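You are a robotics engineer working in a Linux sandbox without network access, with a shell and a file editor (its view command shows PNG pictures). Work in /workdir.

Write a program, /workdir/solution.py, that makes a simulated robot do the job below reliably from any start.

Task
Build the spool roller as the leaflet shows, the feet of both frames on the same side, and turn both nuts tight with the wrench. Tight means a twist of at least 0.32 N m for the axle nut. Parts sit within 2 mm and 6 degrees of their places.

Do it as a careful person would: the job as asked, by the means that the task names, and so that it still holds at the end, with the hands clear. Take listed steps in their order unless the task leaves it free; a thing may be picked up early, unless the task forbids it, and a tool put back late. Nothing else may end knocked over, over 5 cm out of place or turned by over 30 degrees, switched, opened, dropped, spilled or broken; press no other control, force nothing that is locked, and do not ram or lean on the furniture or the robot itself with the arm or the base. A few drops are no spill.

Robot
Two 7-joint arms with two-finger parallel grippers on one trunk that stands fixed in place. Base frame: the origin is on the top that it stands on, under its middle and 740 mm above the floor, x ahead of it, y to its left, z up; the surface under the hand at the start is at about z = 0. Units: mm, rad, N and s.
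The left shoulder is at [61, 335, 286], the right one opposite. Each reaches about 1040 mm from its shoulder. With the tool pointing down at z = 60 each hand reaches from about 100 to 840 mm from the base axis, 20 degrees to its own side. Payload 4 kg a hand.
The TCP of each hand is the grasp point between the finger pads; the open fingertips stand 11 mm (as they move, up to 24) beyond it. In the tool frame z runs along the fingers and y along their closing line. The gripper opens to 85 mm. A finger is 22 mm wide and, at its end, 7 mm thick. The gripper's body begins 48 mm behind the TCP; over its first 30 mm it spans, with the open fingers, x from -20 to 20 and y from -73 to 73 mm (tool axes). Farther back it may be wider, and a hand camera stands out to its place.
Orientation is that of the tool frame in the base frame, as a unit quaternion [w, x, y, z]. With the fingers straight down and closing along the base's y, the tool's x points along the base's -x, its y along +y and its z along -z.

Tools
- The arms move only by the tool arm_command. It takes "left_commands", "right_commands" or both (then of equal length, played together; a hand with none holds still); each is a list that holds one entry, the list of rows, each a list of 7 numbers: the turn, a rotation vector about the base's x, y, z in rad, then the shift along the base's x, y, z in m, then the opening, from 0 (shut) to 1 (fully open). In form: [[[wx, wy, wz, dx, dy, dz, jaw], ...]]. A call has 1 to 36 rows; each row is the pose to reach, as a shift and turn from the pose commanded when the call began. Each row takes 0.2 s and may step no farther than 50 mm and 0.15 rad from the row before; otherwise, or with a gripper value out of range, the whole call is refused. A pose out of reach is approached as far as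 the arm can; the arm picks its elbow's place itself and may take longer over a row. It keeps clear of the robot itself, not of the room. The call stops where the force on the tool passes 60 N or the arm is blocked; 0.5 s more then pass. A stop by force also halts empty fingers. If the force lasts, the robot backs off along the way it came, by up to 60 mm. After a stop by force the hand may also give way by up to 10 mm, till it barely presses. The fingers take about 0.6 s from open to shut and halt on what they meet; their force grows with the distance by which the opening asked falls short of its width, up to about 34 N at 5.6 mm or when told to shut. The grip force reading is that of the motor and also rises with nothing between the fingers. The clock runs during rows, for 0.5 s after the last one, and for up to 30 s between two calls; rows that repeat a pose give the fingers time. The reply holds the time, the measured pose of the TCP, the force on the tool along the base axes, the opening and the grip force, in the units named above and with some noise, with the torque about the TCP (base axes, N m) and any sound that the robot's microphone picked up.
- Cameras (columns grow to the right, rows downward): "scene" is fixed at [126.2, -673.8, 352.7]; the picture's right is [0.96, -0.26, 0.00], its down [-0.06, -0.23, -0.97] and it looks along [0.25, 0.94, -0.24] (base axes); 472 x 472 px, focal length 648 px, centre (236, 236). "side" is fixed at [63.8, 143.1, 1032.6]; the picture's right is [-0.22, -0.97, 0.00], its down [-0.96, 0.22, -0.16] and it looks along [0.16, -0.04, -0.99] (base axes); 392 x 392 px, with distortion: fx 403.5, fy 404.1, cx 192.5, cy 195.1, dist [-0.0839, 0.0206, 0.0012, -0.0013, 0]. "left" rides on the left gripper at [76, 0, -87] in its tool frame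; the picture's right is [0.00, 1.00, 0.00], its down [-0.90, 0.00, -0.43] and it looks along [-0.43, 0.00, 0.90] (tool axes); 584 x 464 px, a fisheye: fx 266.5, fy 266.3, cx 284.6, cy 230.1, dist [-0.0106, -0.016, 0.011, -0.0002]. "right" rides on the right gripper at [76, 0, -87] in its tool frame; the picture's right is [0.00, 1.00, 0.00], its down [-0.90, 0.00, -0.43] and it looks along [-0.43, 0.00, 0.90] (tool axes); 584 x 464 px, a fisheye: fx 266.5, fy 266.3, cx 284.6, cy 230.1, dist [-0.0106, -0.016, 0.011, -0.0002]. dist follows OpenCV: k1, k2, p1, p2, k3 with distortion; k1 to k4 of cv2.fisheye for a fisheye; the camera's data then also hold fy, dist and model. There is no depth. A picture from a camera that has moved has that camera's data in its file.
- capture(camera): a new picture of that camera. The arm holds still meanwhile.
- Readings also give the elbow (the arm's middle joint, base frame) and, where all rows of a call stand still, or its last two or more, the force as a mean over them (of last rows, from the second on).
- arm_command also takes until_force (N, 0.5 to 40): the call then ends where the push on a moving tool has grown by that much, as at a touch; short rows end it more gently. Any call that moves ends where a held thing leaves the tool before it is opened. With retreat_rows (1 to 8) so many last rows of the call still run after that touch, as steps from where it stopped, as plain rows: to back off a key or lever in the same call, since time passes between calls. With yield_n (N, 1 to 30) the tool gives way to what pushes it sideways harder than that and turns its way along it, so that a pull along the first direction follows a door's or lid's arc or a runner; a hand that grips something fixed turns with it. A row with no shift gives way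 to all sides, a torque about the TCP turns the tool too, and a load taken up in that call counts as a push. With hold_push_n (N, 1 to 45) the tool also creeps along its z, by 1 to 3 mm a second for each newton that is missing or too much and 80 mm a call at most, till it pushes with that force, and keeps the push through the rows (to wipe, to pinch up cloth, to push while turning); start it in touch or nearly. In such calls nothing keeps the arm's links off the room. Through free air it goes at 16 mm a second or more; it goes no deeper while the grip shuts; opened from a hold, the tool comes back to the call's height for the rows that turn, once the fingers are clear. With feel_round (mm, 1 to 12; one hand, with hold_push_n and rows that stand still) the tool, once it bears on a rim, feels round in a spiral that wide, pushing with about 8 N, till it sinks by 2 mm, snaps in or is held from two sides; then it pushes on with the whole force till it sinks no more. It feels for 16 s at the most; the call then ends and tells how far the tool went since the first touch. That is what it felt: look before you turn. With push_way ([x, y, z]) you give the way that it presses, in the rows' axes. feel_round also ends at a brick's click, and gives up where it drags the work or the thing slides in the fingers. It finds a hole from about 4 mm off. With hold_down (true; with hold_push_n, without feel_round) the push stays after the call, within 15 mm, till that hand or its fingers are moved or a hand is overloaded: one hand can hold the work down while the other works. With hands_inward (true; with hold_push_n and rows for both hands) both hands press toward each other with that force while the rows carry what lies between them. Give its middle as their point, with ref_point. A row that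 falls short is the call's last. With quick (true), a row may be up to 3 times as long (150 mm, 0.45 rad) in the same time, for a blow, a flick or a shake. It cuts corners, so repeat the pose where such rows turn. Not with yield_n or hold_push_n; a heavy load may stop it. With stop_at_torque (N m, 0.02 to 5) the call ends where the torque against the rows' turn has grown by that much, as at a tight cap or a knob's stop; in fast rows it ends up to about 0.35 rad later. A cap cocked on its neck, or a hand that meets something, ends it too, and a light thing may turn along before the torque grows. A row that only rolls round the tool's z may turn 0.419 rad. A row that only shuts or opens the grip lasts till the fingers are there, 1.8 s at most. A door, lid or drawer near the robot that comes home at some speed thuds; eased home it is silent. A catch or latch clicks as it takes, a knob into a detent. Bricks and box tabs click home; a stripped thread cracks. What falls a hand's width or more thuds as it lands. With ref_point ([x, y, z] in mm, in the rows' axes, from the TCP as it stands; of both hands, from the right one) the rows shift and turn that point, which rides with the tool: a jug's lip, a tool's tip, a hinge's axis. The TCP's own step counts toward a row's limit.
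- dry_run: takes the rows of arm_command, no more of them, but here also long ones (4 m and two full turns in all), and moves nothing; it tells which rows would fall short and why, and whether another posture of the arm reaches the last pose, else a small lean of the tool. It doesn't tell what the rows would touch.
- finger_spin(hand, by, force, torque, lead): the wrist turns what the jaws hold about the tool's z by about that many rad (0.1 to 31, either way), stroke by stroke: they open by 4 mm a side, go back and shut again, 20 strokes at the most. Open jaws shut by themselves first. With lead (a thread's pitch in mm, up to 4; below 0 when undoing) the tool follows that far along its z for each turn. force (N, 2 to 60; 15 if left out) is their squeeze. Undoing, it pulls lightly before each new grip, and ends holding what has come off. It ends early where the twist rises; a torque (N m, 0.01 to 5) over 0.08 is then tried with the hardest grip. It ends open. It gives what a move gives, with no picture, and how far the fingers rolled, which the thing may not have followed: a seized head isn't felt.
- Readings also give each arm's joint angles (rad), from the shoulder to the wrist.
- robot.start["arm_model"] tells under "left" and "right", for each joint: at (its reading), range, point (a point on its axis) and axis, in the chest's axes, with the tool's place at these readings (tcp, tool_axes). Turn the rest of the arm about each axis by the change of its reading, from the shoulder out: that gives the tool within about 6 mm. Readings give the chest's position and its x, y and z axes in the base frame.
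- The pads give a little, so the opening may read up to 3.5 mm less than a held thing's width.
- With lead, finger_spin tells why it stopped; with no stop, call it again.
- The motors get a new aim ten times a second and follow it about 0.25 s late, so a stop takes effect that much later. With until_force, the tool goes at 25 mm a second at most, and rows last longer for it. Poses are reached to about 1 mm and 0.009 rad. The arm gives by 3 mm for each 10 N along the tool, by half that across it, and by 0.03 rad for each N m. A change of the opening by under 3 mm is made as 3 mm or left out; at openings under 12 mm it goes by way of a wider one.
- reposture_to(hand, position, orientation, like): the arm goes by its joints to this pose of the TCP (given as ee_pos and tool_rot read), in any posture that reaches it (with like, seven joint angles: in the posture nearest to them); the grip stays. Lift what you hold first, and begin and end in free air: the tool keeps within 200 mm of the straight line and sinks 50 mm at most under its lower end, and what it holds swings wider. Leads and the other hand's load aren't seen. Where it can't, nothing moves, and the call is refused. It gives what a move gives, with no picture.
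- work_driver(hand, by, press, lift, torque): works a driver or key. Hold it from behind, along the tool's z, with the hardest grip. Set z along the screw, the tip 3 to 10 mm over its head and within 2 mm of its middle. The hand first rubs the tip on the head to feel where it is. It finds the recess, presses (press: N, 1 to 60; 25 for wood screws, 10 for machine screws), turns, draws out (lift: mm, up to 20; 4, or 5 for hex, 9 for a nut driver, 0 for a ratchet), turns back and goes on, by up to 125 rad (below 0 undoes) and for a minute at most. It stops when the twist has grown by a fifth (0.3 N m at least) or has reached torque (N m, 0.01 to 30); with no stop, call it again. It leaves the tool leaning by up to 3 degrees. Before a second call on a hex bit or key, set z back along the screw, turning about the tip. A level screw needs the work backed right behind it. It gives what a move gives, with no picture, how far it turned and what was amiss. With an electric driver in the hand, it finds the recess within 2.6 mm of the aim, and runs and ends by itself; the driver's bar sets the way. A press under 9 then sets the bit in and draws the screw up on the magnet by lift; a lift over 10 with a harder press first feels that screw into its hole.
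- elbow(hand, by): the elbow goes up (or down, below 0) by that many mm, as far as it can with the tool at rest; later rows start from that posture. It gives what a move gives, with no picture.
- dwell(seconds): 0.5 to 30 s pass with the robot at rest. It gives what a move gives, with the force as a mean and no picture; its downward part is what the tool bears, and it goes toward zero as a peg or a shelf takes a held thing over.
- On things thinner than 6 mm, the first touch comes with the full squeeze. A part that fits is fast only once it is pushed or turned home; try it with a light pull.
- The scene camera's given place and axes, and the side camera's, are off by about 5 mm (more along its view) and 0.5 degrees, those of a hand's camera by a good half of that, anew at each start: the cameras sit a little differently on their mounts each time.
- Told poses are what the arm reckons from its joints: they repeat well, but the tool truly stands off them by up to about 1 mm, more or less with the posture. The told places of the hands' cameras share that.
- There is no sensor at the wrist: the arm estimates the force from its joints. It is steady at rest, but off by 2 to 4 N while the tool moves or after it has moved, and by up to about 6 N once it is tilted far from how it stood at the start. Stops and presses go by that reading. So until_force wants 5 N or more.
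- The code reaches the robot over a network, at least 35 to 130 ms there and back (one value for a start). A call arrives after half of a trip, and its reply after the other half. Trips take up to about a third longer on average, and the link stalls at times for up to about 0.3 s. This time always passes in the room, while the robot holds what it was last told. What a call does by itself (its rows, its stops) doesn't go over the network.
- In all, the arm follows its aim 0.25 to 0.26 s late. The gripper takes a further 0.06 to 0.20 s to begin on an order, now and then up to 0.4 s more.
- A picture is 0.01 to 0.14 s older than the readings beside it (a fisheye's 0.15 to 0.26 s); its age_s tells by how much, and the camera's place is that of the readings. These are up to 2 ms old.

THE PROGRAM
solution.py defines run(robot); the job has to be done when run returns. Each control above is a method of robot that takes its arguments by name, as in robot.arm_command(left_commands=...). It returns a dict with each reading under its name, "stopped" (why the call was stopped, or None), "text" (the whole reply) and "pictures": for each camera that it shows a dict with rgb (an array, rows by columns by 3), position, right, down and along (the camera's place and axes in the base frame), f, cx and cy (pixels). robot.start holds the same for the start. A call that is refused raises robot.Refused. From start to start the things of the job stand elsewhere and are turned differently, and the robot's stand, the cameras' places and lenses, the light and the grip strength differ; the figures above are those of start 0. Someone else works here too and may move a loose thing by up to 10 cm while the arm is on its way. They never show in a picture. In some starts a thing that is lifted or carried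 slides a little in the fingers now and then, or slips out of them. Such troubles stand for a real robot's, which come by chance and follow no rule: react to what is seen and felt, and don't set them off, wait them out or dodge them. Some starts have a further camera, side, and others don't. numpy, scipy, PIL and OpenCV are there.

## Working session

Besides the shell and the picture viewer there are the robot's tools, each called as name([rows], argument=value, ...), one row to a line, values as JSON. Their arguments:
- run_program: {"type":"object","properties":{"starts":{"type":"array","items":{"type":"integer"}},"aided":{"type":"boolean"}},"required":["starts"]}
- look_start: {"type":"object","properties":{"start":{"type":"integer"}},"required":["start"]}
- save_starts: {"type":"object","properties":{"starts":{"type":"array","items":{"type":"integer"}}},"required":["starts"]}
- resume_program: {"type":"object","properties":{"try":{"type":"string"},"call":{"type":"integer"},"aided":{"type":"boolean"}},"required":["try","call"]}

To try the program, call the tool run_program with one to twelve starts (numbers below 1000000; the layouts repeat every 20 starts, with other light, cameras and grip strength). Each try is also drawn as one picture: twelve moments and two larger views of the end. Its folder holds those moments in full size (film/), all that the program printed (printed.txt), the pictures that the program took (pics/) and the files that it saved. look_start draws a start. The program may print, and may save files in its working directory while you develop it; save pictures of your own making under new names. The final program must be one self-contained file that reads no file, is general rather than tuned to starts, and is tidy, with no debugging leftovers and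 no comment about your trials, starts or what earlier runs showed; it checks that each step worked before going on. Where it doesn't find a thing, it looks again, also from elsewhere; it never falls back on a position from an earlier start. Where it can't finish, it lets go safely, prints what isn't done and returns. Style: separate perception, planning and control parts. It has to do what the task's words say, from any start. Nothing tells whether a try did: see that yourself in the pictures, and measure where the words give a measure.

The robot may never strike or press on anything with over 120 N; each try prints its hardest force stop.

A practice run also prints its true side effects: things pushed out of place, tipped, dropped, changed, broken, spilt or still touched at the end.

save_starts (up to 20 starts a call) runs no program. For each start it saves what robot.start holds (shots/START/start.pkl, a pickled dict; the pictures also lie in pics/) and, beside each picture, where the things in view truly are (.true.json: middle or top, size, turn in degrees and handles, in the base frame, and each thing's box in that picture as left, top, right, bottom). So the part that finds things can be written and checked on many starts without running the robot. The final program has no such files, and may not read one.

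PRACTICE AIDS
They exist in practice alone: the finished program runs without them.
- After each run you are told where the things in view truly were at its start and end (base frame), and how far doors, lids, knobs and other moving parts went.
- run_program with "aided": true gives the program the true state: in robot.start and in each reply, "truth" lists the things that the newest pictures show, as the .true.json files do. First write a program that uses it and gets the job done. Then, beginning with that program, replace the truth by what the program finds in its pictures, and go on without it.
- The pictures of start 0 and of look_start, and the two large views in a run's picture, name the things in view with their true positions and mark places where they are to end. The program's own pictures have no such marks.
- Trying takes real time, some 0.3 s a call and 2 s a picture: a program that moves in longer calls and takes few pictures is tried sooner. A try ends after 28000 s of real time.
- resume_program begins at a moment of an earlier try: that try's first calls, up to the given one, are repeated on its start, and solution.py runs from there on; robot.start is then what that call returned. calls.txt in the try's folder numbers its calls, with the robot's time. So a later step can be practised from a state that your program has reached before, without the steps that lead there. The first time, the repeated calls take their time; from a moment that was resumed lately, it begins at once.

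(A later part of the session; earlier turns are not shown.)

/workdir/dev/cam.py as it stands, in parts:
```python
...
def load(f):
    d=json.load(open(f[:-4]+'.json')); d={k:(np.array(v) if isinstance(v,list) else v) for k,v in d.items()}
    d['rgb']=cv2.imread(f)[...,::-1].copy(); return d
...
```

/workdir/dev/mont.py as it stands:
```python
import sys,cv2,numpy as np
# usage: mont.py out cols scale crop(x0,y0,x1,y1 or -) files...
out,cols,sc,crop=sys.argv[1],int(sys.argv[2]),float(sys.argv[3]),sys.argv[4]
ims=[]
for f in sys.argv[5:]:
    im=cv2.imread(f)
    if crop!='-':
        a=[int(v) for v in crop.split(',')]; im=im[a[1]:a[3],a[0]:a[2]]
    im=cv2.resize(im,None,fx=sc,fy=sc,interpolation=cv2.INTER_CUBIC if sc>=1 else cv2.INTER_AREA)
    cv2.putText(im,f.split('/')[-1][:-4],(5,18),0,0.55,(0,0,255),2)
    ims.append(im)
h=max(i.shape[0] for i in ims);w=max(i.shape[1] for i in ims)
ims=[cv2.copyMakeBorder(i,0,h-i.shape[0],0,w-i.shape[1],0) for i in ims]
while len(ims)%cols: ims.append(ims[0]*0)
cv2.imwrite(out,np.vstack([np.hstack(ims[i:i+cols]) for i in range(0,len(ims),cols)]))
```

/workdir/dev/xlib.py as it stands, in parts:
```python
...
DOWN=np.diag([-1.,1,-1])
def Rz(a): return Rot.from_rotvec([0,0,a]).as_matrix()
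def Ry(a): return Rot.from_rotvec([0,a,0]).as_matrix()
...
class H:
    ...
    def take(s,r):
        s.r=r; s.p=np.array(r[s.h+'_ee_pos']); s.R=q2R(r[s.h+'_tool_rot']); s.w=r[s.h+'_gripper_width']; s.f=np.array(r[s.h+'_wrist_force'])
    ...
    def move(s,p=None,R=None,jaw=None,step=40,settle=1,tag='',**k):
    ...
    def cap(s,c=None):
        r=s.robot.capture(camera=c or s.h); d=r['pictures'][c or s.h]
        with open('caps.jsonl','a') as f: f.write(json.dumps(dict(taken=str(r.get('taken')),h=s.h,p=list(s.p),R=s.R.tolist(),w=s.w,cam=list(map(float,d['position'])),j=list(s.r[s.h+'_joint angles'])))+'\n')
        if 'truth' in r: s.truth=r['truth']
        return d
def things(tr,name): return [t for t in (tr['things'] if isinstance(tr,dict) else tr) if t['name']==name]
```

View /workdir/pics/m1.png

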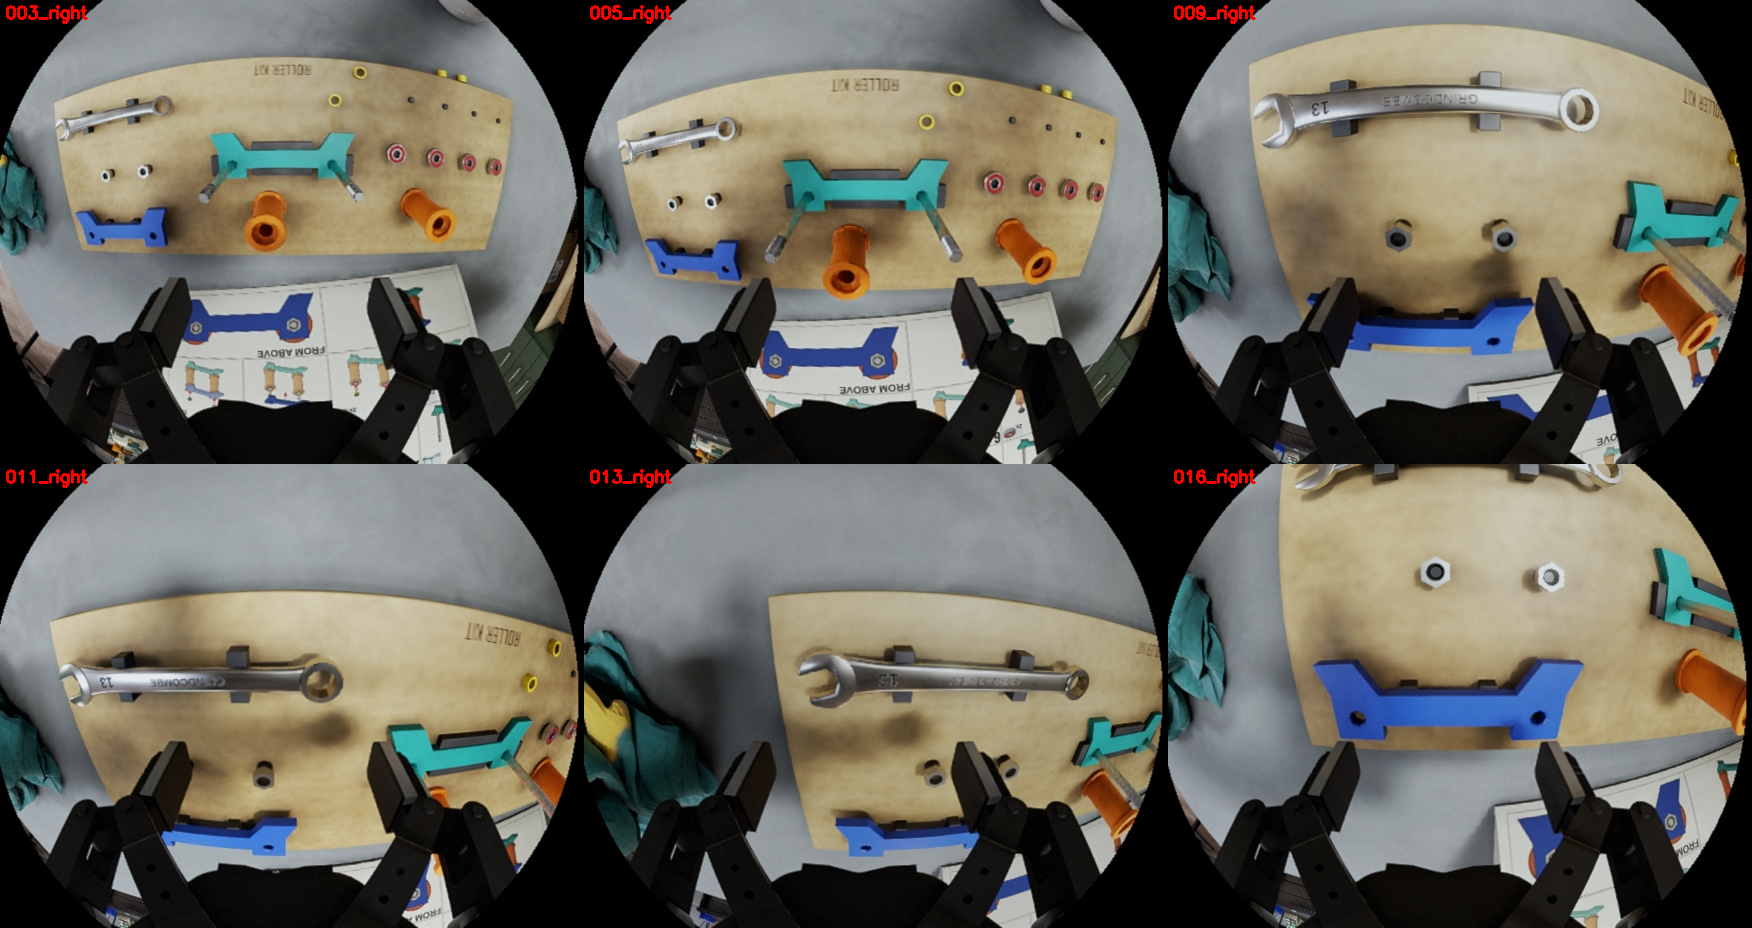

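View /workdir/pics/m2.png

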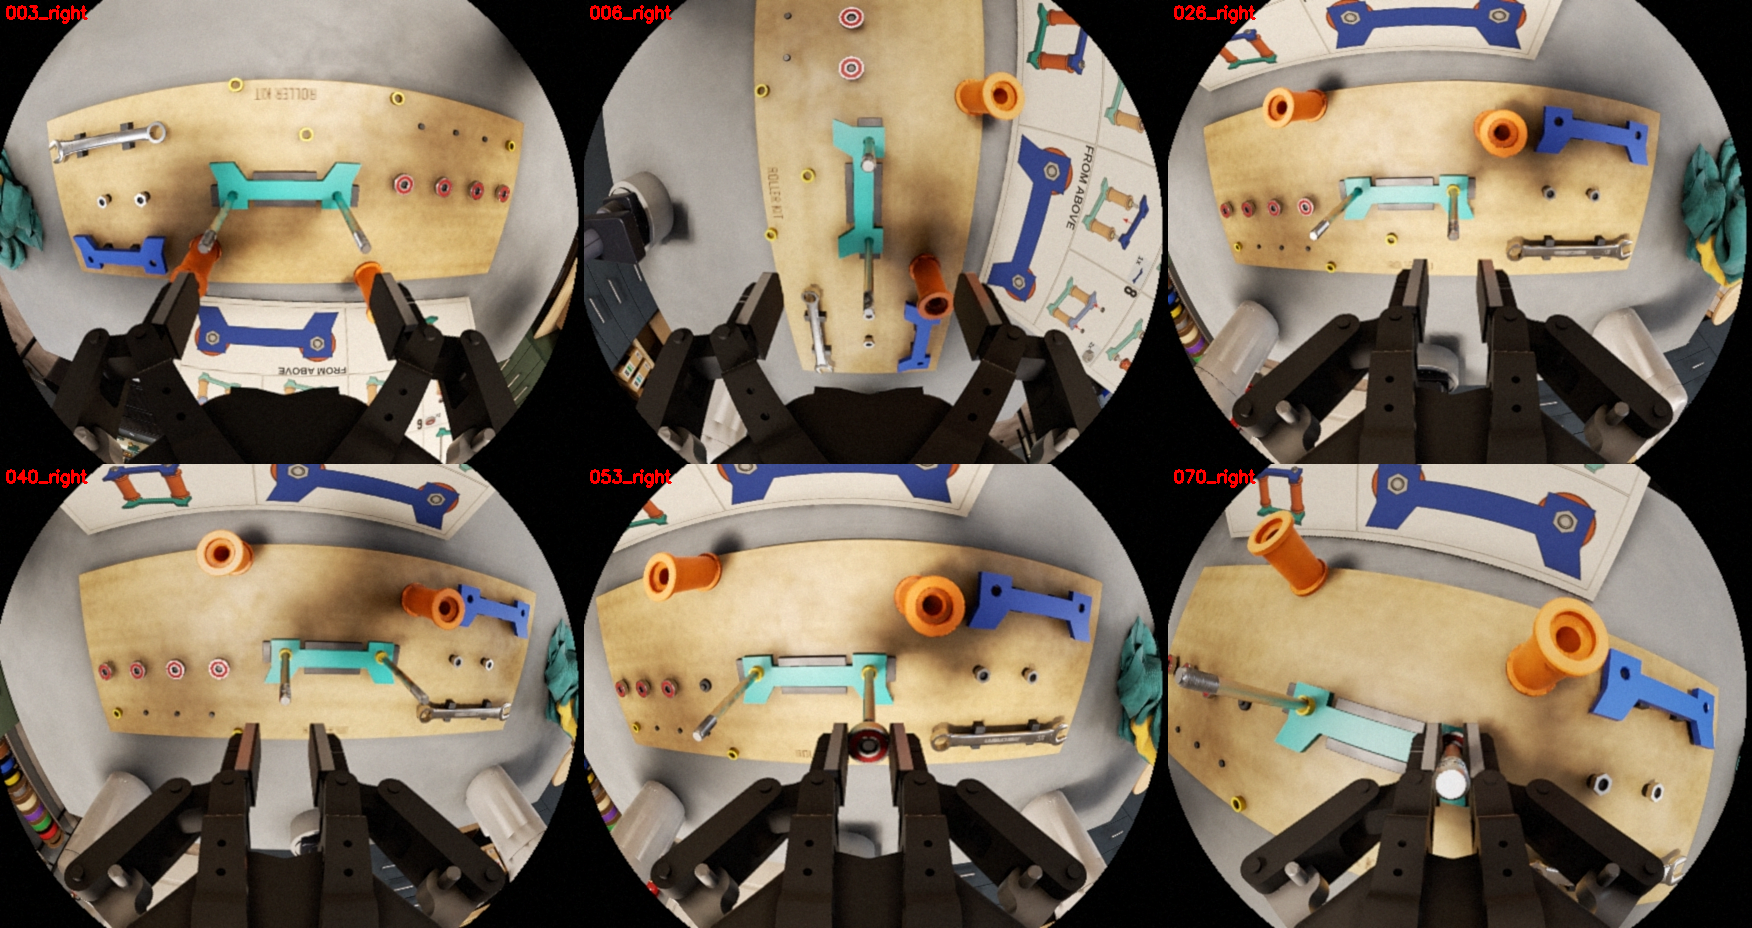

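```bash
cd /workdir; cat runs/007_start17/pics/003_right.json; echo; grep -n "spin" runs/007_start17/printed.txt | cut -c1-520 | head; python3 - <<'E'
import pickle
s=pickle.load(open('shots/0/start.pkl','rb'))
for h in('left','right'):
    m=s['arm_model'][h]
    print(h,{k:v for k,v in m.items() if k!='joints'})
    for j in m.get('joints',[]): print(j)
print(s['pictures']['right'].keys())
E
```

```text
{"position": [228.9, 9.4, 261.4], "right": [0.0006, 1.0, 0.0002], "down": [0.9026, -0.0006, 0.4305], "along": [0.4305, -0.0002, -0.9026], "f": 266.5, "cx": 284.6, "cy": 230.1, "fy": 266.3, "dist": [-0.0106, -0.016, 0.011, -0.0002], "model": "fisheye", "age_s": 0.209}
94:spin r t 374.9 [305.1 -40.1 147.1] F [ 0.6 -0.8  2.3] T [0.04, 0.01, 0.15] w 21.2 0.1 j7 -3.06  ['fingers rolled: 15.533', 'strokes: 6']
96:spin r t 434.1 [304.3 -39.9 144.3] F [0.3 0.1 1.4] T [-0.09, -0.12, 0.11] w 21.2 0.1 j7 -3.058  ['fingers rolled: 12.741', 'strokes: 5']
98:spin r t 493.7 [303.9 -40.5 142.8] F [-0.7  0.2  0.6] T [0.06, -0.11, 0.08] w 20.9 0.1 j7 -1.759 it turns too hard, or the strokes slip, at about 0.35 N m ['fingers rolled: 9.442', 'strokes: 6', 'stopped: it turns too hard, or the strokes slip, at about 0.35 N m']
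104:spin r t 529.2 [303.9  61.2 150.1] F [-0.2  1.2  2.1] T [-0.27, -0.11, 0.25] w 0.0 26.1 j7 -0.335 the grip shut on nothing ['fingers rolled: 2.618', 'strokes: 2', 'stopped: the grip shut on nothing']
left {'at': [0.11432, 0.16738, 0.63146, 1.59104, -0.09948, 1.41773, -2.61695], 'range': [[-3.05433, 3.05433], [-2.19911, 2.19911], [-3.05433, 3.05433], [0.03491, 2.53073], [-3.05433, 3.05433], [-2.04204, 2.04204], [-3.05433, 3.05433]], 'point': [[60.0, 330.0, -128.3], [60.6, 335.3, 0.0], [96.2, 337.7, 207.5], [134.1, 328.1, 414.3], [315.3, 426.0, 381.5], [405.9, 478.4, 365.1], [405.7, 478.1, 197.6]], 'axis': [[0.0, 0.0, -1.0], [0.1141, 0.9935, 0.0], [0.1656, -0.019, 0.986], [-0.4862, 0.8683, 0.0984], [0.8545, 0.496, -0.1544], [-0.502, 0.8649, 0.0003], [-0.0019, -0.0007, -1.0]], 'slides': [False, False, False, False, False, False, False], 'tcp': [405.4, 478.0, 55.6], 'tool_axes': [[-1.0, -0.0012, 0.0019], [-0.0012, 1.0, -0.0007], [-0.0019, -0.0007, -1.0]]}
right {'at': [0.79744, 0.38223, -0.00803, 1.49487, 0.00279, 1.26449, 2.33577], 'range': [[-3.05433, 3.05433], [-2.19911, 2.19911], [-3.05433, 3.05433], [0.03491, 2.53073], [-3.05433, 3.05433], [-2.04204, 2.04204], [-3.05433, 3.05433]], 'point': [[60.0, -330.0, -128.3], [63.8, -333.8, 0.0], [123.2, -282.1, 195.2], [173.5, -221.5, 390.4], [306.5, -73.7, 327.6], [376.3, -0.7, 295.7], [376.2, -0.6, 128.2]], 'axis': [[0.0, 0.0, 1.0], [-0.7155, 0.6986, 0.0], [-0.2606, -0.2669, -0.9278], [-0.7206, 0.6933, 0.003], [-0.6604, -0.6877, 0.3015], [-0.7212, 0.6927, 0.0004], [0.0002, -0.0003, 1.0]], 'slides': [False, False, False, False, False, False, False], 'tcp': [376.2, -0.5, -13.8], 'tool_axes': [[-1.0, 0.0003, 0.0002], [0.0003, 1.0, 0.0003], [-0.0002, 0.0003, -1.0]]}
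dict_keys(['position', 'right', 'down', 'along', 'f', 'cx', 'cy', 'fy', 'dist', 'model', 'age_s', 'rgb'])
```

```bash
cd /workdir; cat > dev/x5.py <<'E'
def run(robot):
    R=H(robot,'right'); L=H(robot,'left')
    tr=robot.start['truth']; allt=[tr]
    S=np.array([61,-335.])
    def az(p): return np.arctan2(p[1]-S[1],p[0]-S[0])
    def rho(p,psi): return (psi-az(p))%(2*np.pi)
    st=[rho(R.p,0)]
    def go(p,psi,tilt=0):
        p=np.array(p,float); r1=rho(p,psi); p0=R.cp.copy(); n=int(abs(r1-st[0])/2)+1
        for i in range(1,n):
            q=p0+(p-p0)*i/n; R.move(q,Rz(az(q)+st[0]+(r1-st[0])*i/n)@DOWN,settle=0)
        R.move(p,Rz(psi)@Ry(tilt)@DOWN,settle=1); st[0]=r1
        R.take(robot.dwell(seconds=0.5))
        if np.linalg.norm(R.p-p)>3: print('short',p,R.p)
        R.cap(); allt.append(getattr(R,'truth',None))
    def clip(p,lo=300,hi=690):
        d=np.array(p[:2])-S; n=np.linalg.norm(d); return [*(S+d*np.clip(n,lo,hi)/n),p[2]]
    L.move([L.p[0],L.p[1],380],settle=0); L.move([400,470,380])
    go([400,-20,340],0)
    af=things(tr,'axle frame')[0]; yaw=np.radians(af['yaw']); u=np.array([np.cos(yaw),np.sin(yaw)]); v=np.array([-u[1],u[0]])
    c=np.array(af['centre'][:2])+9*v; pv=np.arctan2(v[1],v[0])
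    for k in (-190,0,190): go(clip([*(c+k*u+50*v),225]),pv if rho(clip([*(c+k*u+50*v),225]),pv)<5.9 and rho(clip([*(c+k*u+50*v),225]),pv)>0.4 else pv-0.5)
    for r,z,o in ((5.6,165,0),(4.2,200,40),(2.7,165,0),(1.0,200,30)):
        psi=az(c)+r; go([*(c+o*np.array([np.cos(psi),np.sin(psi)])),z],psi)
    pts=[t['centre'] for n in('axle spacer','flanged roller') for t in things(tr,n)]
    pts=[p for p in pts if p[2]<10 or 15<p[2]<40 and p[2]!=18][:3]
    pts+=[[*(c+178*u),0],[*(c+143*u-68*v),0],[*(c+200*u+70*v),0],[*(c-168*u-15*v),0]]
    for p in pts:
        q=clip([p[0],p[1],150],280,700); q2=np.array(q); 
        psi=pv+np.pi if (np.array(p[:2])-c)@v<60 else pv
        if not 0.4<rho(q,psi)<5.9: psi-=0.6
        go(q,psi)
    pickle.dump(allt,open('truth.pkl','wb'))
E
cat dev/xlib.py dev/x5.py > solution.py
```

```text
(no output)
```

run_program(starts=[100,101,102,103,104,105,106,107,108,109,110,111], aided=true)

```text
start 100: the program ran to its end; ended at 58 s after 46 calls; force stops 0; side effects: none; picture: runs/008_start100/film.png
truly, at the start (base frame, mm): axle spacer middle [191.0, 289.0, 6.0], turned 90.0 degrees; axle spacer middle [209.0, 186.0, 18.0], turned 121.0 degrees; skate bearing middle [290.0, 378.0, 23.0], turned -90.0 degrees; skate bearing middle [290.0, 328.0, 23.0], turned -90.0 degrees; flanged roller middle [346.0, 262.0, 48.0], turned -43.0 degrees; axle spacer middle [190.0, 319.0, 6.0], turned 89.0 degrees; axle spacer middle [240.0, 161.0, 18.0], turned 140.0 degrees; skate bearing middle [290.0, 278.0, 23.0], turned -90.0 degrees; skate bearing middle [290.0, 228.0, 23.0], turned -90.0 degrees; flanged roller middle [353.0, 96.0, 48.0], turned -175.0 degrees; side frame middle [371.0, -90.0, 28.0], turned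 -90.0 degrees; axle nut middle [305.0, -40.0, 25.0], turned -90.0 degrees; axle nut middle [305.0, -95.0, 25.0], turned -90.0 degrees; axle frame middle [296.0, 110.0, 70.0], turned -90.0 degrees; spanner middle [237.0, -85.0, 28.0], turned -90.0 degrees; roller leaflet middle [558.0, 167.0, 133.0], turned -84.0 degrees
truly, at the end (base frame, mm): axle spacer middle [191.0, 289.0, 6.0], turned 90.0 degrees; axle spacer middle [209.0, 186.0, 18.0], turned 121.0 degrees; skate bearing middle [290.0, 378.0, 23.0], turned -90.0 degrees; skate bearing middle [290.0, 328.0, 23.0], turned -90.0 degrees; flanged roller middle [346.0, 262.0, 48.0], turned -43.0 degrees; axle spacer middle [190.0, 319.0, 6.0], turned 89.0 degrees; axle spacer middle [240.0, 161.0, 18.0], turned 140.0 degrees; skate bearing middle [290.0, 278.0, 23.0], turned -90.0 degrees; skate bearing middle [290.0, 228.0, 23.0], turned -90.0 degrees; flanged roller middle [353.0, 96.0, 48.0], turned -175.0 degrees; side frame middle [371.0, -90.0, 28.0], turned -90.0 degrees; axle nut middle [305.0, -40.0, 25.0], turned -90.0 degrees; axle nut middle [305.0, -95.0, 25.0], turned -90.0 degrees; axle frame middle [296.0, 110.0, 70.0], turned -90.0 degrees; roller kit board middle [305.0, 110.0, 13.0], turned -90.0 degrees; roller leaflet middle [558.0, 167.0, 133.0], turned -84.0 degrees

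start 101: the program ran to its end; ended at 59 s after 46 calls; force stops 0; side effects: none; picture: runs/008_start101/film.png
truly, at the start (base frame, mm): axle spacer middle [139.0, 53.0, 6.0], turned 89.0 degrees; axle spacer middle [238.0, 359.0, 4.0], turned -46.0 degrees; skate bearing middle [240.0, 278.0, 23.0], turned -90.0 degrees; skate bearing middle [240.0, 228.0, 23.0], turned -90.0 degrees; flanged roller middle [298.0, 284.0, 48.0], turned -46.0 degrees; axle spacer middle [192.0, -42.0, 18.0], turned 154.0 degrees; axle spacer middle [174.0, -11.0, 18.0], turned -19.0 degrees; skate bearing middle [240.0, 178.0, 23.0], turned -90.0 degrees; skate bearing middle [240.0, 128.0, 23.0], turned -90.0 degrees; flanged roller middle [337.0, -64.0, 48.0], turned -14.0 degrees; side frame middle [321.0, -190.0, 28.0], turned -90.0 degrees; axle nut middle [255.0, -140.0, 25.0], turned -90.0 degrees; axle nut middle [255.0, -195.0, 25.0], turned -90.0 degrees; roller leaflet middle [504.0, -71.0, 133.0], turned -92.0 degrees; axle frame middle [246.0, 10.0, 70.0], turned -90.0 degrees; roller kit board middle [255.0, 10.0, 13.0], turned -90.0 degrees
truly, at the end (base frame, mm): axle spacer middle [139.0, 53.0, 6.0], turned 89.0 degrees; axle spacer middle [238.0, 359.0, 4.0], turned -46.0 degrees; skate bearing middle [240.0, 278.0, 23.0], turned -90.0 degrees; skate bearing middle [240.0, 228.0, 23.0], turned -90.0 degrees; flanged roller middle [298.0, 284.0, 48.0], turned -46.0 degrees; axle spacer middle [192.0, -42.0, 18.0], turned 154.0 degrees; axle spacer middle [174.0, -11.0, 18.0], turned -19.0 degrees; skate bearing middle [240.0, 178.0, 23.0], turned -90.0 degrees; skate bearing middle [240.0, 128.0, 23.0], turned -90.0 degrees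; flanged roller middle [337.0, -64.0, 48.0], turned -14.0 degrees; side frame middle [321.0, -190.0, 28.0], turned -90.0 degrees; axle nut middle [255.0, -140.0, 25.0], turned -90.0 degrees; axle nut middle [255.0, -195.0, 25.0], turned -90.0 degrees; axle frame middle [246.0, 10.0, 70.0], turned -90.0 degrees; roller kit board middle [255.0, 10.0, 13.0], turned -90.0 degrees; roller leaflet middle [504.0, -71.0, 133.0], turned -92.0 degrees

start 102: the program ran to its end; ended at 59 s after 46 calls; force stops 0; side effects: none; picture: runs/008_start102/film.png
truly, at the start (base frame, mm): axle spacer middle [237.0, -15.0, 18.0], turned 179.0 degrees; axle spacer middle [188.0, -18.0, 4.0], turned 135.0 degrees; skate bearing middle [290.0, 178.0, 23.0], turned -90.0 degrees; skate bearing middle [290.0, 128.0, 23.0], turned -90.0 degrees; flanged roller middle [383.0, -106.0, 48.0], turned 142.0 degrees; axle spacer middle [250.0, -167.0, 18.0], turned 110.0 degrees; axle spacer middle [356.0, 215.0, 6.0], turned 0.0 degrees; skate bearing middle [290.0, 78.0, 23.0], turned -90.0 degrees; skate bearing middle [290.0, 28.0, 23.0], turned -90.0 degrees; flanged roller middle [392.0, 89.0, 48.0], turned -61.0 degrees; side frame middle [371.0, -290.0, 28.0], turned -90.0 degrees; axle nut middle [305.0, -240.0, 25.0], turned -90.0 degrees; axle nut middle [305.0, -295.0, 25.0], turned -90.0 degrees; roller leaflet middle [549.0, -185.0, 133.0], turned -95.0 degrees; axle frame middle [296.0, -90.0, 70.0], turned -90.0 degrees; roller kit board middle [305.0, -90.0, 13.0], turned -90.0 degrees
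truly, at the end (base frame, mm): axle spacer middle [237.0, -15.0, 18.0], turned 179.0 degrees; axle spacer middle [188.0, -18.0, 4.0], turned 135.0 degrees; skate bearing middle [290.0, 178.0, 23.0], turned -90.0 degrees; skate bearing middle [290.0, 128.0, 23.0], turned -90.0 degrees; flanged roller middle [383.0, -106.0, 48.0], turned 142.0 degrees; axle spacer middle [250.0, -167.0, 18.0], turned 110.0 degrees; axle spacer middle [356.0, 215.0, 6.0], turned 0.0 degrees; skate bearing middle [290.0, 78.0, 23.0], turned -90.0 degrees; skate bearing middle [290.0, 28.0, 23.0], turned -90.0 degrees; flanged roller middle [392.0, 89.0, 48.0], turned -61.0 degrees; side frame middle [371.0, -290.0, 28.0], turned -90.0 degrees; axle nut middle [305.0, -240.0, 25.0], turned -90.0 degrees; axle nut middle [305.0, -295.0, 25.0], turned -90.0 degrees; axle frame middle [296.0, -90.0, 70.0], turned -90.0 degrees; roller kit board middle [305.0, -90.0, 13.0], turned -90.0 degrees; roller leaflet middle [549.0, -185.0, 133.0], turned -95.0 degrees

start 103: the program ran to its end; ended at 69 s after 49 calls; force stops 0; side effects: none; picture: runs/008_start103/film.png
truly, at the start (base frame, mm): axle spacer middle [343.0, 367.0, 4.0], turned 148.0 degrees; axle spacer middle [158.0, 142.0, 18.0], turned -43.0 degrees; skate bearing middle [240.0, 328.0, 23.0], turned -90.0 degrees; skate bearing middle [240.0, 278.0, 23.0], turned -90.0 degrees; flanged roller middle [352.0, 95.0, 48.0], turned 59.0 degrees; axle spacer middle [152.0, -54.0, 18.0], turned -70.0 degrees; axle spacer middle [151.0, 57.0, 18.0], turned 41.0 degrees; skate bearing middle [240.0, 228.0, 23.0], turned -90.0 degrees; skate bearing middle [240.0, 178.0, 23.0], turned -90.0 degrees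; flanged roller middle [401.0, 183.0, 17.0], turned 91.0 degrees; side frame middle [321.0, -140.0, 28.0], turned -90.0 degrees; axle nut middle [255.0, -90.0, 25.0], turned -90.0 degrees; axle nut middle [255.0, -145.0, 25.0], turned -90.0 degrees; roller leaflet middle [539.0, 123.0, 133.0], turned -88.0 degrees; axle frame middle [246.0, 60.0, 70.0], turned -90.0 degrees; roller kit board middle [255.0, 60.0, 13.0], turned -90.0 degrees
truly, at the end (base frame, mm): axle spacer middle [343.0, 367.0, 4.0], turned 148.0 degrees; axle spacer middle [158.0, 142.0, 18.0], turned -43.0 degrees; skate bearing middle [240.0, 328.0, 23.0], turned -90.0 degrees; skate bearing middle [240.0, 278.0, 23.0], turned -90.0 degrees; flanged roller middle [352.0, 95.0, 48.0], turned 59.0 degrees; axle spacer middle [152.0, -54.0, 18.0], turned -70.0 degrees; axle spacer middle [151.0, 57.0, 18.0], turned 41.0 degrees; skate bearing middle [240.0, 228.0, 23.0], turned -90.0 degrees; skate bearing middle [240.0, 178.0, 23.0], turned -90.0 degrees; flanged roller middle [401.0, 183.0, 17.0], turned 91.0 degrees; side frame middle [321.0, -140.0, 28.0], turned -90.0 degrees; axle nut middle [255.0, -90.0, 25.0], turned -90.0 degrees; axle nut middle [255.0, -145.0, 25.0], turned -90.0 degrees; axle frame middle [246.0, 60.0, 70.0], turned -90.0 degrees; roller kit board middle [255.0, 60.0, 13.0], turned -90.0 degrees; roller leaflet middle [539.0, 123.0, 133.0], turned -88.0 degrees

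start 104: the program ran to its end; ended at 60 s after 49 calls; force stops 0; side effects: none; picture: runs/008_start104/film.png
truly, at the start (base frame, mm): axle spacer middle [358.0, 217.0, 4.0], turned -31.0 degrees; axle spacer middle [252.0, 0.0, 18.0], turned 68.0 degrees; skate bearing middle [290.0, 178.0, 23.0], turned -90.0 degrees; skate bearing middle [290.0, 128.0, 23.0], turned -90.0 degrees; flanged roller middle [379.0, 101.0, 48.0], turned -126.0 degrees; axle spacer middle [187.0, 108.0, 4.0], turned -19.0 degrees; axle spacer middle [186.0, 189.0, 4.0], turned -127.0 degrees; skate bearing middle [290.0, 78.0, 23.0], turned -90.0 degrees; skate bearing middle [290.0, 28.0, 23.0], turned -90.0 degrees; flanged roller middle [371.0, -144.0, 48.0], turned 125.0 degrees; side frame middle [371.0, -290.0, 28.0], turned -90.0 degrees; axle nut middle [305.0, -240.0, 25.0], turned -90.0 degrees; axle nut middle [305.0, -295.0, 25.0], turned -90.0 degrees; roller leaflet middle [563.0, -211.0, 133.0], turned -98.0 degrees; axle frame middle [296.0, -90.0, 70.0], turned -90.0 degrees; roller kit board middle [305.0, -90.0, 13.0], turned -90.0 degrees
truly, at the end (base frame, mm): axle spacer middle [358.0, 217.0, 4.0], turned -31.0 degrees; axle spacer middle [252.0, 0.0, 18.0], turned 68.0 degrees; skate bearing middle [290.0, 178.0, 23.0], turned -90.0 degrees; skate bearing middle [290.0, 128.0, 23.0], turned -90.0 degrees; flanged roller middle [379.0, 101.0, 48.0], turned -126.0 degrees; axle spacer middle [187.0, 108.0, 4.0], turned -19.0 degrees; axle spacer middle [186.0, 189.0, 4.0], turned -127.0 degrees; skate bearing middle [290.0, 78.0, 23.0], turned -90.0 degrees; skate bearing middle [290.0, 28.0, 23.0], turned -90.0 degrees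; flanged roller middle [371.0, -144.0, 48.0], turned 125.0 degrees; side frame middle [371.0, -290.0, 28.0], turned -90.0 degrees; axle nut middle [305.0, -240.0, 25.0], turned -90.0 degrees; axle nut middle [305.0, -295.0, 25.0], turned -90.0 degrees; axle frame middle [296.0, -90.0, 70.0], turned -90.0 degrees; roller kit board middle [305.0, -90.0, 13.0], turned -90.0 degrees; spanner middle [237.0, -285.0, 28.0], turned -90.0 degrees

start 105: the program ran to its end; ended at 65 s after 48 calls; force stops 0; side effects: none; picture: runs/008_start105/film.png
truly, at the start (base frame, mm): axle spacer middle [255.0, 257.0, 18.0], turned -79.0 degrees; axle spacer middle [241.0, -28.0, 18.0], turned -2.0 degrees; skate bearing middle [290.0, 278.0, 23.0], turned -90.0 degrees; skate bearing middle [290.0, 228.0, 23.0], turned -90.0 degrees; flanged roller middle [449.0, 118.0, 17.0], turned -91.0 degrees; axle spacer middle [175.0, -98.0, 4.0], turned -114.0 degrees; axle spacer middle [231.0, -78.0, 18.0], turned -167.0 degrees; skate bearing middle [290.0, 178.0, 23.0], turned -90.0 degrees; skate bearing middle [290.0, 128.0, 23.0], turned -90.0 degrees; flanged roller middle [402.0, -64.0, 48.0], turned -175.0 degrees; side frame middle [371.0, -190.0, 28.0], turned -90.0 degrees; axle nut middle [305.0, -140.0, 25.0], turned -90.0 degrees; axle nut middle [305.0, -195.0, 25.0], turned -90.0 degrees; roller leaflet middle [583.0, 25.0, 133.0], turned -91.0 degrees; axle frame middle [296.0, 10.0, 70.0], turned -90.0 degrees; spanner middle [237.0, -185.0, 28.0], turned -90.0 degrees
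truly, at the end (base frame, mm): axle spacer middle [255.0, 257.0, 18.0], turned -79.0 degrees; axle spacer middle [241.0, -28.0, 18.0], turned -2.0 degrees; skate bearing middle [290.0, 278.0, 23.0], turned -90.0 degrees; skate bearing middle [290.0, 228.0, 23.0], turned -90.0 degrees; flanged roller middle [449.0, 118.0, 17.0], turned -91.0 degrees; axle spacer middle [175.0, -98.0, 4.0], turned -114.0 degrees; axle spacer middle [231.0, -78.0, 18.0], turned -167.0 degrees; skate bearing middle [290.0, 178.0, 23.0], turned -90.0 degrees; skate bearing middle [290.0, 128.0, 23.0], turned -90.0 degrees; flanged roller middle [402.0, -64.0, 48.0], turned -175.0 degrees; side frame middle [371.0, -190.0, 28.0], turned -90.0 degrees; axle nut middle [305.0, -140.0, 25.0], turned -90.0 degrees; axle nut middle [305.0, -195.0, 25.0], turned -90.0 degrees; axle frame middle [296.0, 10.0, 70.0], turned -90.0 degrees; roller kit board middle [305.0, 10.0, 13.0], turned -90.0 degrees; roller leaflet middle [583.0, 25.0, 133.0], turned -91.0 degrees

start 106: the program crashed; ended at 17 s after 7 calls; force stops 0; side effects: none; picture: runs/008_start106/film.png
truly, at the start (base frame, mm): axle spacer middle [172.0, -98.0, 18.0], turned 147.0 degrees; axle spacer middle [183.0, -51.0, 18.0], turned 23.0 degrees; skate bearing middle [240.0, 178.0, 23.0], turned -90.0 degrees; skate bearing middle [240.0, 128.0, 23.0], turned -90.0 degrees; flanged roller middle [388.0, 175.0, 34.0], turned 28.0 degrees; axle spacer middle [150.0, -168.0, 18.0], turned -178.0 degrees; axle spacer middle [200.0, -14.0, 18.0], turned -23.0 degrees; skate bearing middle [240.0, 78.0, 23.0], turned -90.0 degrees; skate bearing middle [240.0, 28.0, 23.0], turned -90.0 degrees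; flanged roller middle [306.0, -163.0, 48.0], turned 17.0 degrees; side frame middle [321.0, -290.0, 28.0], turned -90.0 degrees; axle nut middle [255.0, -240.0, 25.0], turned -90.0 degrees; axle nut middle [255.0, -295.0, 25.0], turned -90.0 degrees; roller leaflet middle [536.0, -69.0, 133.0], turned -88.0 degrees; teal t-shirt middle [242.0, -583.0, 44.0], its own corners (two of the hem, then the upper outer ends) [[250.0, -677.0, 3.0], [223.0, -573.0, 2.0], [371.0, -664.0, 12.0], [183.0, -652.0, 1.0]], the middle of its top edge [275.0, -473.0, 5.0], 12% lying open; spanner middle [187.0, -285.0, 28.0], turned -90.0 degrees
truly, at the end (base frame, mm): axle spacer middle [172.0, -98.0, 18.0], turned 147.0 degrees; axle spacer middle [183.0, -51.0, 18.0], turned 23.0 degrees; skate bearing middle [240.0, 178.0, 23.0], turned -90.0 degrees; skate bearing middle [240.0, 128.0, 23.0], turned -90.0 degrees; flanged roller middle [388.0, 175.0, 34.0], turned 28.0 degrees; axle spacer middle [150.0, -168.0, 18.0], turned -178.0 degrees; axle spacer middle [200.0, -14.0, 18.0], turned -23.0 degrees; skate bearing middle [240.0, 78.0, 23.0], turned -90.0 degrees; skate bearing middle [240.0, 28.0, 23.0], turned -90.0 degrees; flanged roller middle [306.0, -163.0, 48.0], turned 17.0 degrees; side frame middle [321.0, -290.0, 28.0], turned -90.0 degrees; axle nut middle [255.0, -240.0, 25.0], turned -90.0 degrees; axle nut middle [255.0, -295.0, 25.0], turned -90.0 degrees; roller leaflet middle [536.0, -69.0, 133.0], turned -88.0 degrees; axle frame middle [246.0, -90.0, 70.0], turned -90.0 degrees; roller kit board middle [255.0, -90.0, 13.0], turned -90.0 degrees
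Traceback (most recent call last):
  File "solution.py", line 56, in run
    af=things(tr,'axle frame')[0]; yaw=np.radians(af['yaw']); u=np.array([np.cos(yaw),np.sin(yaw)]); v=np.array([-u[1],u[0]])
       ~~~~~~~~~~~~~~~~~~~~~~~^^^
IndexError: list index out of range

start 107: the program ran to its end; ended at 64 s after 46 calls; force stops 0; side effects: none; picture: runs/008_start107/film.png
truly, at the start (base frame, mm): axle spacer middle [309.0, 345.0, 18.0], turned -71.0 degrees; axle spacer middle [189.0, 341.0, 18.0], turned 157.0 degrees; skate bearing middle [240.0, 328.0, 23.0], turned -90.0 degrees; skate bearing middle [240.0, 278.0, 23.0], turned -90.0 degrees; flanged roller middle [398.0, 50.0, 23.0], turned 124.0 degrees; axle spacer middle [176.0, -40.0, 18.0], turned 128.0 degrees; axle spacer middle [168.0, -72.0, 18.0], turned 92.0 degrees; skate bearing middle [240.0, 228.0, 23.0], turned -90.0 degrees; skate bearing middle [240.0, 178.0, 23.0], turned -90.0 degrees; flanged roller middle [335.0, 213.0, 48.0], turned -66.0 degrees; side frame middle [321.0, -140.0, 28.0], turned -90.0 degrees; axle nut middle [255.0, -90.0, 25.0], turned -90.0 degrees; axle nut middle [255.0, -145.0, 25.0], turned -90.0 degrees; roller leaflet middle [527.0, 75.0, 133.0], turned -89.0 degrees; axle frame middle [246.0, 60.0, 70.0], turned -90.0 degrees; roller kit board middle [255.0, 60.0, 13.0], turned -90.0 degrees
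truly, at the end (base frame, mm): axle spacer middle [309.0, 345.0, 18.0], turned -71.0 degrees; axle spacer middle [189.0, 341.0, 18.0], turned 157.0 degrees; skate bearing middle [240.0, 328.0, 23.0], turned -90.0 degrees; skate bearing middle [240.0, 278.0, 23.0], turned -90.0 degrees; flanged roller middle [398.0, 50.0, 23.0], turned 124.0 degrees; axle spacer middle [176.0, -40.0, 18.0], turned 128.0 degrees; axle spacer middle [168.0, -72.0, 18.0], turned 92.0 degrees; skate bearing middle [240.0, 228.0, 23.0], turned -90.0 degrees; skate bearing middle [240.0, 178.0, 23.0], turned -90.0 degrees; flanged roller middle [335.0, 213.0, 48.0], turned -66.0 degrees; side frame middle [321.0, -140.0, 28.0], turned -90.0 degrees; axle nut middle [255.0, -90.0, 25.0], turned -90.0 degrees; axle nut middle [255.0, -145.0, 25.0], turned -90.0 degrees; axle frame middle [246.0, 60.0, 70.0], turned -90.0 degrees; roller kit board middle [255.0, 60.0, 13.0], turned -90.0 degrees; roller leaflet middle [527.0, 75.0, 133.0], turned -89.0 degrees

start 108: the program ran to its end; ended at 68 s after 51 calls; force stops 0; side effects: none; picture: runs/008_start108/film.png
truly, at the start (base frame, mm): axle spacer middle [218.0, 368.0, 4.0], turned -11.0 degrees; axle spacer middle [284.0, 369.0, 4.0], turned 128.0 degrees; skate bearing middle [240.0, 328.0, 23.0], turned -90.0 degrees; skate bearing middle [240.0, 278.0, 23.0], turned -90.0 degrees; flanged roller middle [401.0, 290.0, 17.0], turned 94.0 degrees; axle spacer middle [202.0, 220.0, 18.0], turned 50.0 degrees; axle spacer middle [182.0, -3.0, 18.0], turned -99.0 degrees; skate bearing middle [240.0, 228.0, 23.0], turned -90.0 degrees; skate bearing middle [240.0, 178.0, 23.0], turned -90.0 degrees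; flanged roller middle [310.0, 164.0, 48.0], turned 66.0 degrees; side frame middle [321.0, -140.0, 28.0], turned -90.0 degrees; axle nut middle [255.0, -90.0, 25.0], turned -90.0 degrees; axle nut middle [255.0, -145.0, 25.0], turned -90.0 degrees; roller leaflet middle [504.0, 11.0, 133.0], turned -96.0 degrees; axle frame middle [246.0, 60.0, 70.0], turned -90.0 degrees; roller kit board middle [255.0, 60.0, 13.0], turned -90.0 degrees
truly, at the end (base frame, mm): axle spacer middle [218.0, 368.0, 4.0], turned -11.0 degrees; axle spacer middle [284.0, 369.0, 4.0], turned 128.0 degrees; skate bearing middle [240.0, 328.0, 23.0], turned -90.0 degrees; skate bearing middle [240.0, 278.0, 23.0], turned -90.0 degrees; flanged roller middle [401.0, 290.0, 17.0], turned 94.0 degrees; axle spacer middle [202.0, 220.0, 18.0], turned 50.0 degrees; axle spacer middle [182.0, -3.0, 18.0], turned -99.0 degrees; skate bearing middle [240.0, 228.0, 23.0], turned -90.0 degrees; skate bearing middle [240.0, 178.0, 23.0], turned -90.0 degrees; flanged roller middle [310.0, 164.0, 48.0], turned 66.0 degrees; side frame middle [321.0, -140.0, 28.0], turned -90.0 degrees; axle nut middle [255.0, -90.0, 25.0], turned -90.0 degrees; axle nut middle [255.0, -145.0, 25.0], turned -90.0 degrees; axle frame middle [246.0, 60.0, 70.0], turned -90.0 degrees; roller kit board middle [255.0, 60.0, 13.0], turned -90.0 degrees; roller leaflet middle [504.0, 11.0, 133.0], turned -96.0 degrees

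start 109: the program ran to its end; ended at 58 s after 43 calls; force stops 0; side effects: none; picture: runs/008_start109/film.png
truly, at the start (base frame, mm): axle spacer middle [220.0, -85.0, 18.0], turned -20.0 degrees; axle spacer middle [231.0, 34.0, 18.0], turned 124.0 degrees; skate bearing middle [290.0, 178.0, 23.0], turned -90.0 degrees; skate bearing middle [290.0, 128.0, 23.0], turned -90.0 degrees; flanged roller middle [409.0, 72.0, 48.0], turned -112.0 degrees; axle spacer middle [206.0, -28.0, 18.0], turned -133.0 degrees; axle spacer middle [185.0, 204.0, 6.0], turned 110.0 degrees; skate bearing middle [290.0, 78.0, 23.0], turned -90.0 degrees; skate bearing middle [290.0, 28.0, 23.0], turned -90.0 degrees; flanged roller middle [410.0, -88.0, 48.0], turned -61.0 degrees; side frame middle [371.0, -290.0, 28.0], turned -90.0 degrees; axle nut middle [305.0, -240.0, 25.0], turned -90.0 degrees; axle nut middle [305.0, -295.0, 25.0], turned -90.0 degrees; roller leaflet middle [579.0, -166.0, 133.0], turned -97.0 degrees; spanner middle [237.0, -285.0, 28.0], turned -90.0 degrees; axle frame middle [296.0, -90.0, 70.0], turned -90.0 degrees
truly, at the end (base frame, mm): axle spacer middle [220.0, -85.0, 18.0], turned -20.0 degrees; axle spacer middle [231.0, 34.0, 18.0], turned 124.0 degrees; skate bearing middle [290.0, 178.0, 23.0], turned -90.0 degrees; skate bearing middle [290.0, 128.0, 23.0], turned -90.0 degrees; flanged roller middle [409.0, 72.0, 48.0], turned -112.0 degrees; axle spacer middle [206.0, -28.0, 18.0], turned -133.0 degrees; axle spacer middle [185.0, 204.0, 6.0], turned 110.0 degrees; skate bearing middle [290.0, 78.0, 23.0], turned -90.0 degrees; skate bearing middle [290.0, 28.0, 23.0], turned -90.0 degrees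; flanged roller middle [410.0, -88.0, 48.0], turned -61.0 degrees; side frame middle [371.0, -290.0, 28.0], turned -90.0 degrees; axle nut middle [305.0, -240.0, 25.0], turned -90.0 degrees; axle nut middle [305.0, -295.0, 25.0], turned -90.0 degrees; axle frame middle [296.0, -90.0, 70.0], turned -90.0 degrees; roller kit board middle [305.0, -90.0, 13.0], turned -90.0 degrees; roller leaflet middle [579.0, -166.0, 133.0], turned -97.0 degrees

start 110: the program ran to its end; ended at 62 s after 49 calls; force stops 0; side effects: none; picture: runs/008_start110/film.png
truly, at the start (base frame, mm): axle spacer middle [227.0, -3.0, 18.0], turned 179.0 degrees; axle spacer middle [282.0, 279.0, 7.0], turned -146.0 degrees; skate bearing middle [290.0, 228.0, 23.0], turned -90.0 degrees; skate bearing middle [290.0, 178.0, 23.0], turned -90.0 degrees; flanged roller middle [472.0, 184.0, 18.0], turned -98.0 degrees; axle spacer middle [185.0, 131.0, 4.0], turned -136.0 degrees; axle spacer middle [186.0, 177.0, 4.0], turned 95.0 degrees; skate bearing middle [290.0, 128.0, 23.0], turned -90.0 degrees; skate bearing middle [290.0, 78.0, 23.0], turned -90.0 degrees; flanged roller middle [393.0, -3.0, 48.0], turned -84.0 degrees; side frame middle [371.0, -240.0, 28.0], turned -90.0 degrees; axle nut middle [305.0, -190.0, 25.0], turned -90.0 degrees; axle nut middle [305.0, -245.0, 25.0], turned -90.0 degrees; roller leaflet middle [557.0, -58.0, 133.0], turned -93.0 degrees; axle frame middle [296.0, -40.0, 70.0], turned -90.0 degrees; roller kit board middle [305.0, -40.0, 13.0], turned -90.0 degrees
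truly, at the end (base frame, mm): axle spacer middle [227.0, -3.0, 18.0], turned 179.0 degrees; axle spacer middle [282.0, 279.0, 7.0], turned -146.0 degrees; skate bearing middle [290.0, 228.0, 23.0], turned -90.0 degrees; skate bearing middle [290.0, 178.0, 23.0], turned -90.0 degrees; flanged roller middle [472.0, 184.0, 18.0], turned -98.0 degrees; axle spacer middle [185.0, 131.0, 4.0], turned -136.0 degrees; axle spacer middle [186.0, 177.0, 4.0], turned 95.0 degrees; skate bearing middle [290.0, 128.0, 23.0], turned -90.0 degrees; skate bearing middle [290.0, 78.0, 23.0], turned -90.0 degrees; flanged roller middle [393.0, -3.0, 48.0], turned -84.0 degrees; side frame middle [371.0, -240.0, 28.0], turned -90.0 degrees; axle nut middle [305.0, -190.0, 25.0], turned -90.0 degrees; axle nut middle [305.0, -245.0, 25.0], turned -90.0 degrees; axle frame middle [296.0, -40.0, 70.0], turned -90.0 degrees; roller kit board middle [305.0, -40.0, 13.0], turned -90.0 degrees; roller leaflet middle [557.0, -58.0, 133.0], turned -93.0 degrees

start 111: the program ran to its end; ended at 78 s after 51 calls; force stops 0; side effects: none; picture: runs/008_start111/film.png
truly, at the start (base frame, mm): axle spacer middle [233.0, 49.0, 4.0], turned 141.0 degrees; axle spacer middle [637.0, -65.0, 18.0], turned 31.0 degrees; skate bearing middle [272.0, -60.0, 23.0], turned 0.0 degrees; skate bearing middle [322.0, -60.0, 23.0], turned 0.0 degrees; flanged roller middle [417.0, 101.0, 18.0], turned 0.0 degrees; axle spacer middle [233.0, -56.0, 4.0], turned -155.0 degrees; axle spacer middle [592.0, -105.0, 18.0], turned -75.0 degrees; skate bearing middle [372.0, -60.0, 23.0], turned 0.0 degrees; skate bearing middle [422.0, -60.0, 23.0], turned 0.0 degrees;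 flanged roller middle [627.0, 23.0, 48.0], turned -137.0 degrees; side frame middle [740.0, 21.0, 28.0], turned 0.0 degrees; axle nut middle [690.0, -45.0, 25.0], turned 0.0 degrees; axle nut middle [745.0, -45.0, 25.0], turned 0.0 degrees; roller leaflet middle [582.0, 232.0, 133.0], turned 0.0 degrees; axle frame middle [540.0, -54.0, 70.0], turned 0.0 degrees; roller kit board middle [540.0, -45.0, 13.0], turned 0.0 degrees
truly, at the end (base frame, mm): axle spacer middle [233.0, 49.0, 4.0], turned 141.0 degrees; axle spacer middle [637.0, -65.0, 18.0], turned 31.0 degrees; skate bearing middle [272.0, -60.0, 23.0], turned 0.0 degrees; skate bearing middle [322.0, -60.0, 23.0], turned 0.0 degrees; flanged roller middle [417.0, 101.0, 18.0], turned 0.0 degrees; axle spacer middle [233.0, -56.0, 4.0], turned -155.0 degrees; axle spacer middle [592.0, -105.0, 18.0], turned -75.0 degrees; skate bearing middle [372.0, -60.0, 23.0], turned 0.0 degrees; skate bearing middle [422.0, -60.0, 23.0], turned 0.0 degrees; flanged roller middle [627.0, 23.0, 48.0], turned -137.0 degrees; side frame middle [740.0, 21.0, 28.0], turned 0.0 degrees; axle nut middle [690.0, -45.0, 25.0], turned 0.0 degrees; axle nut middle [745.0, -45.0, 25.0], turned 0.0 degrees; axle frame middle [540.0, -54.0, 70.0], turned 0.0 degrees; roller kit board middle [540.0, -45.0, 13.0], turned 0.0 degrees; roller leaflet middle [582.0, 232.0, 133.0], turned 0.0 degrees
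```

```bash
cd /workdir; ls runs/008_start100/pics | grep png | tr '\n' ' '; f=""; for s in 100 101 102 103 104 105 107 108 109 110 111 106; do f="$f $(ls runs/008_start$s/pics/*_right.png | sed -n 2p)"; done; python3 dev/mont.py pics/m1.png 4 0.85 0,0,584,330 $f; f=""; for s in 100 101 102 103 104 105 107 108 109 110 111; do f="$f $(ls runs/008_start$s/pics/*_right.png | sed -n 3p)"; done; python3 dev/mont.py pics/m2.png 3 1.1 0,0,584,320 $f
```

```text
000_left.png 000_right.png 000_scene.png 000_side.png 005_right.png 009_right.png 012_right.png 016_right.png 019_right.png 023_right.png 027_right.png 030_right.png 034_right.png 037_right.png 041_right.png 044_right.png 049_right.png 054_right.png 
```

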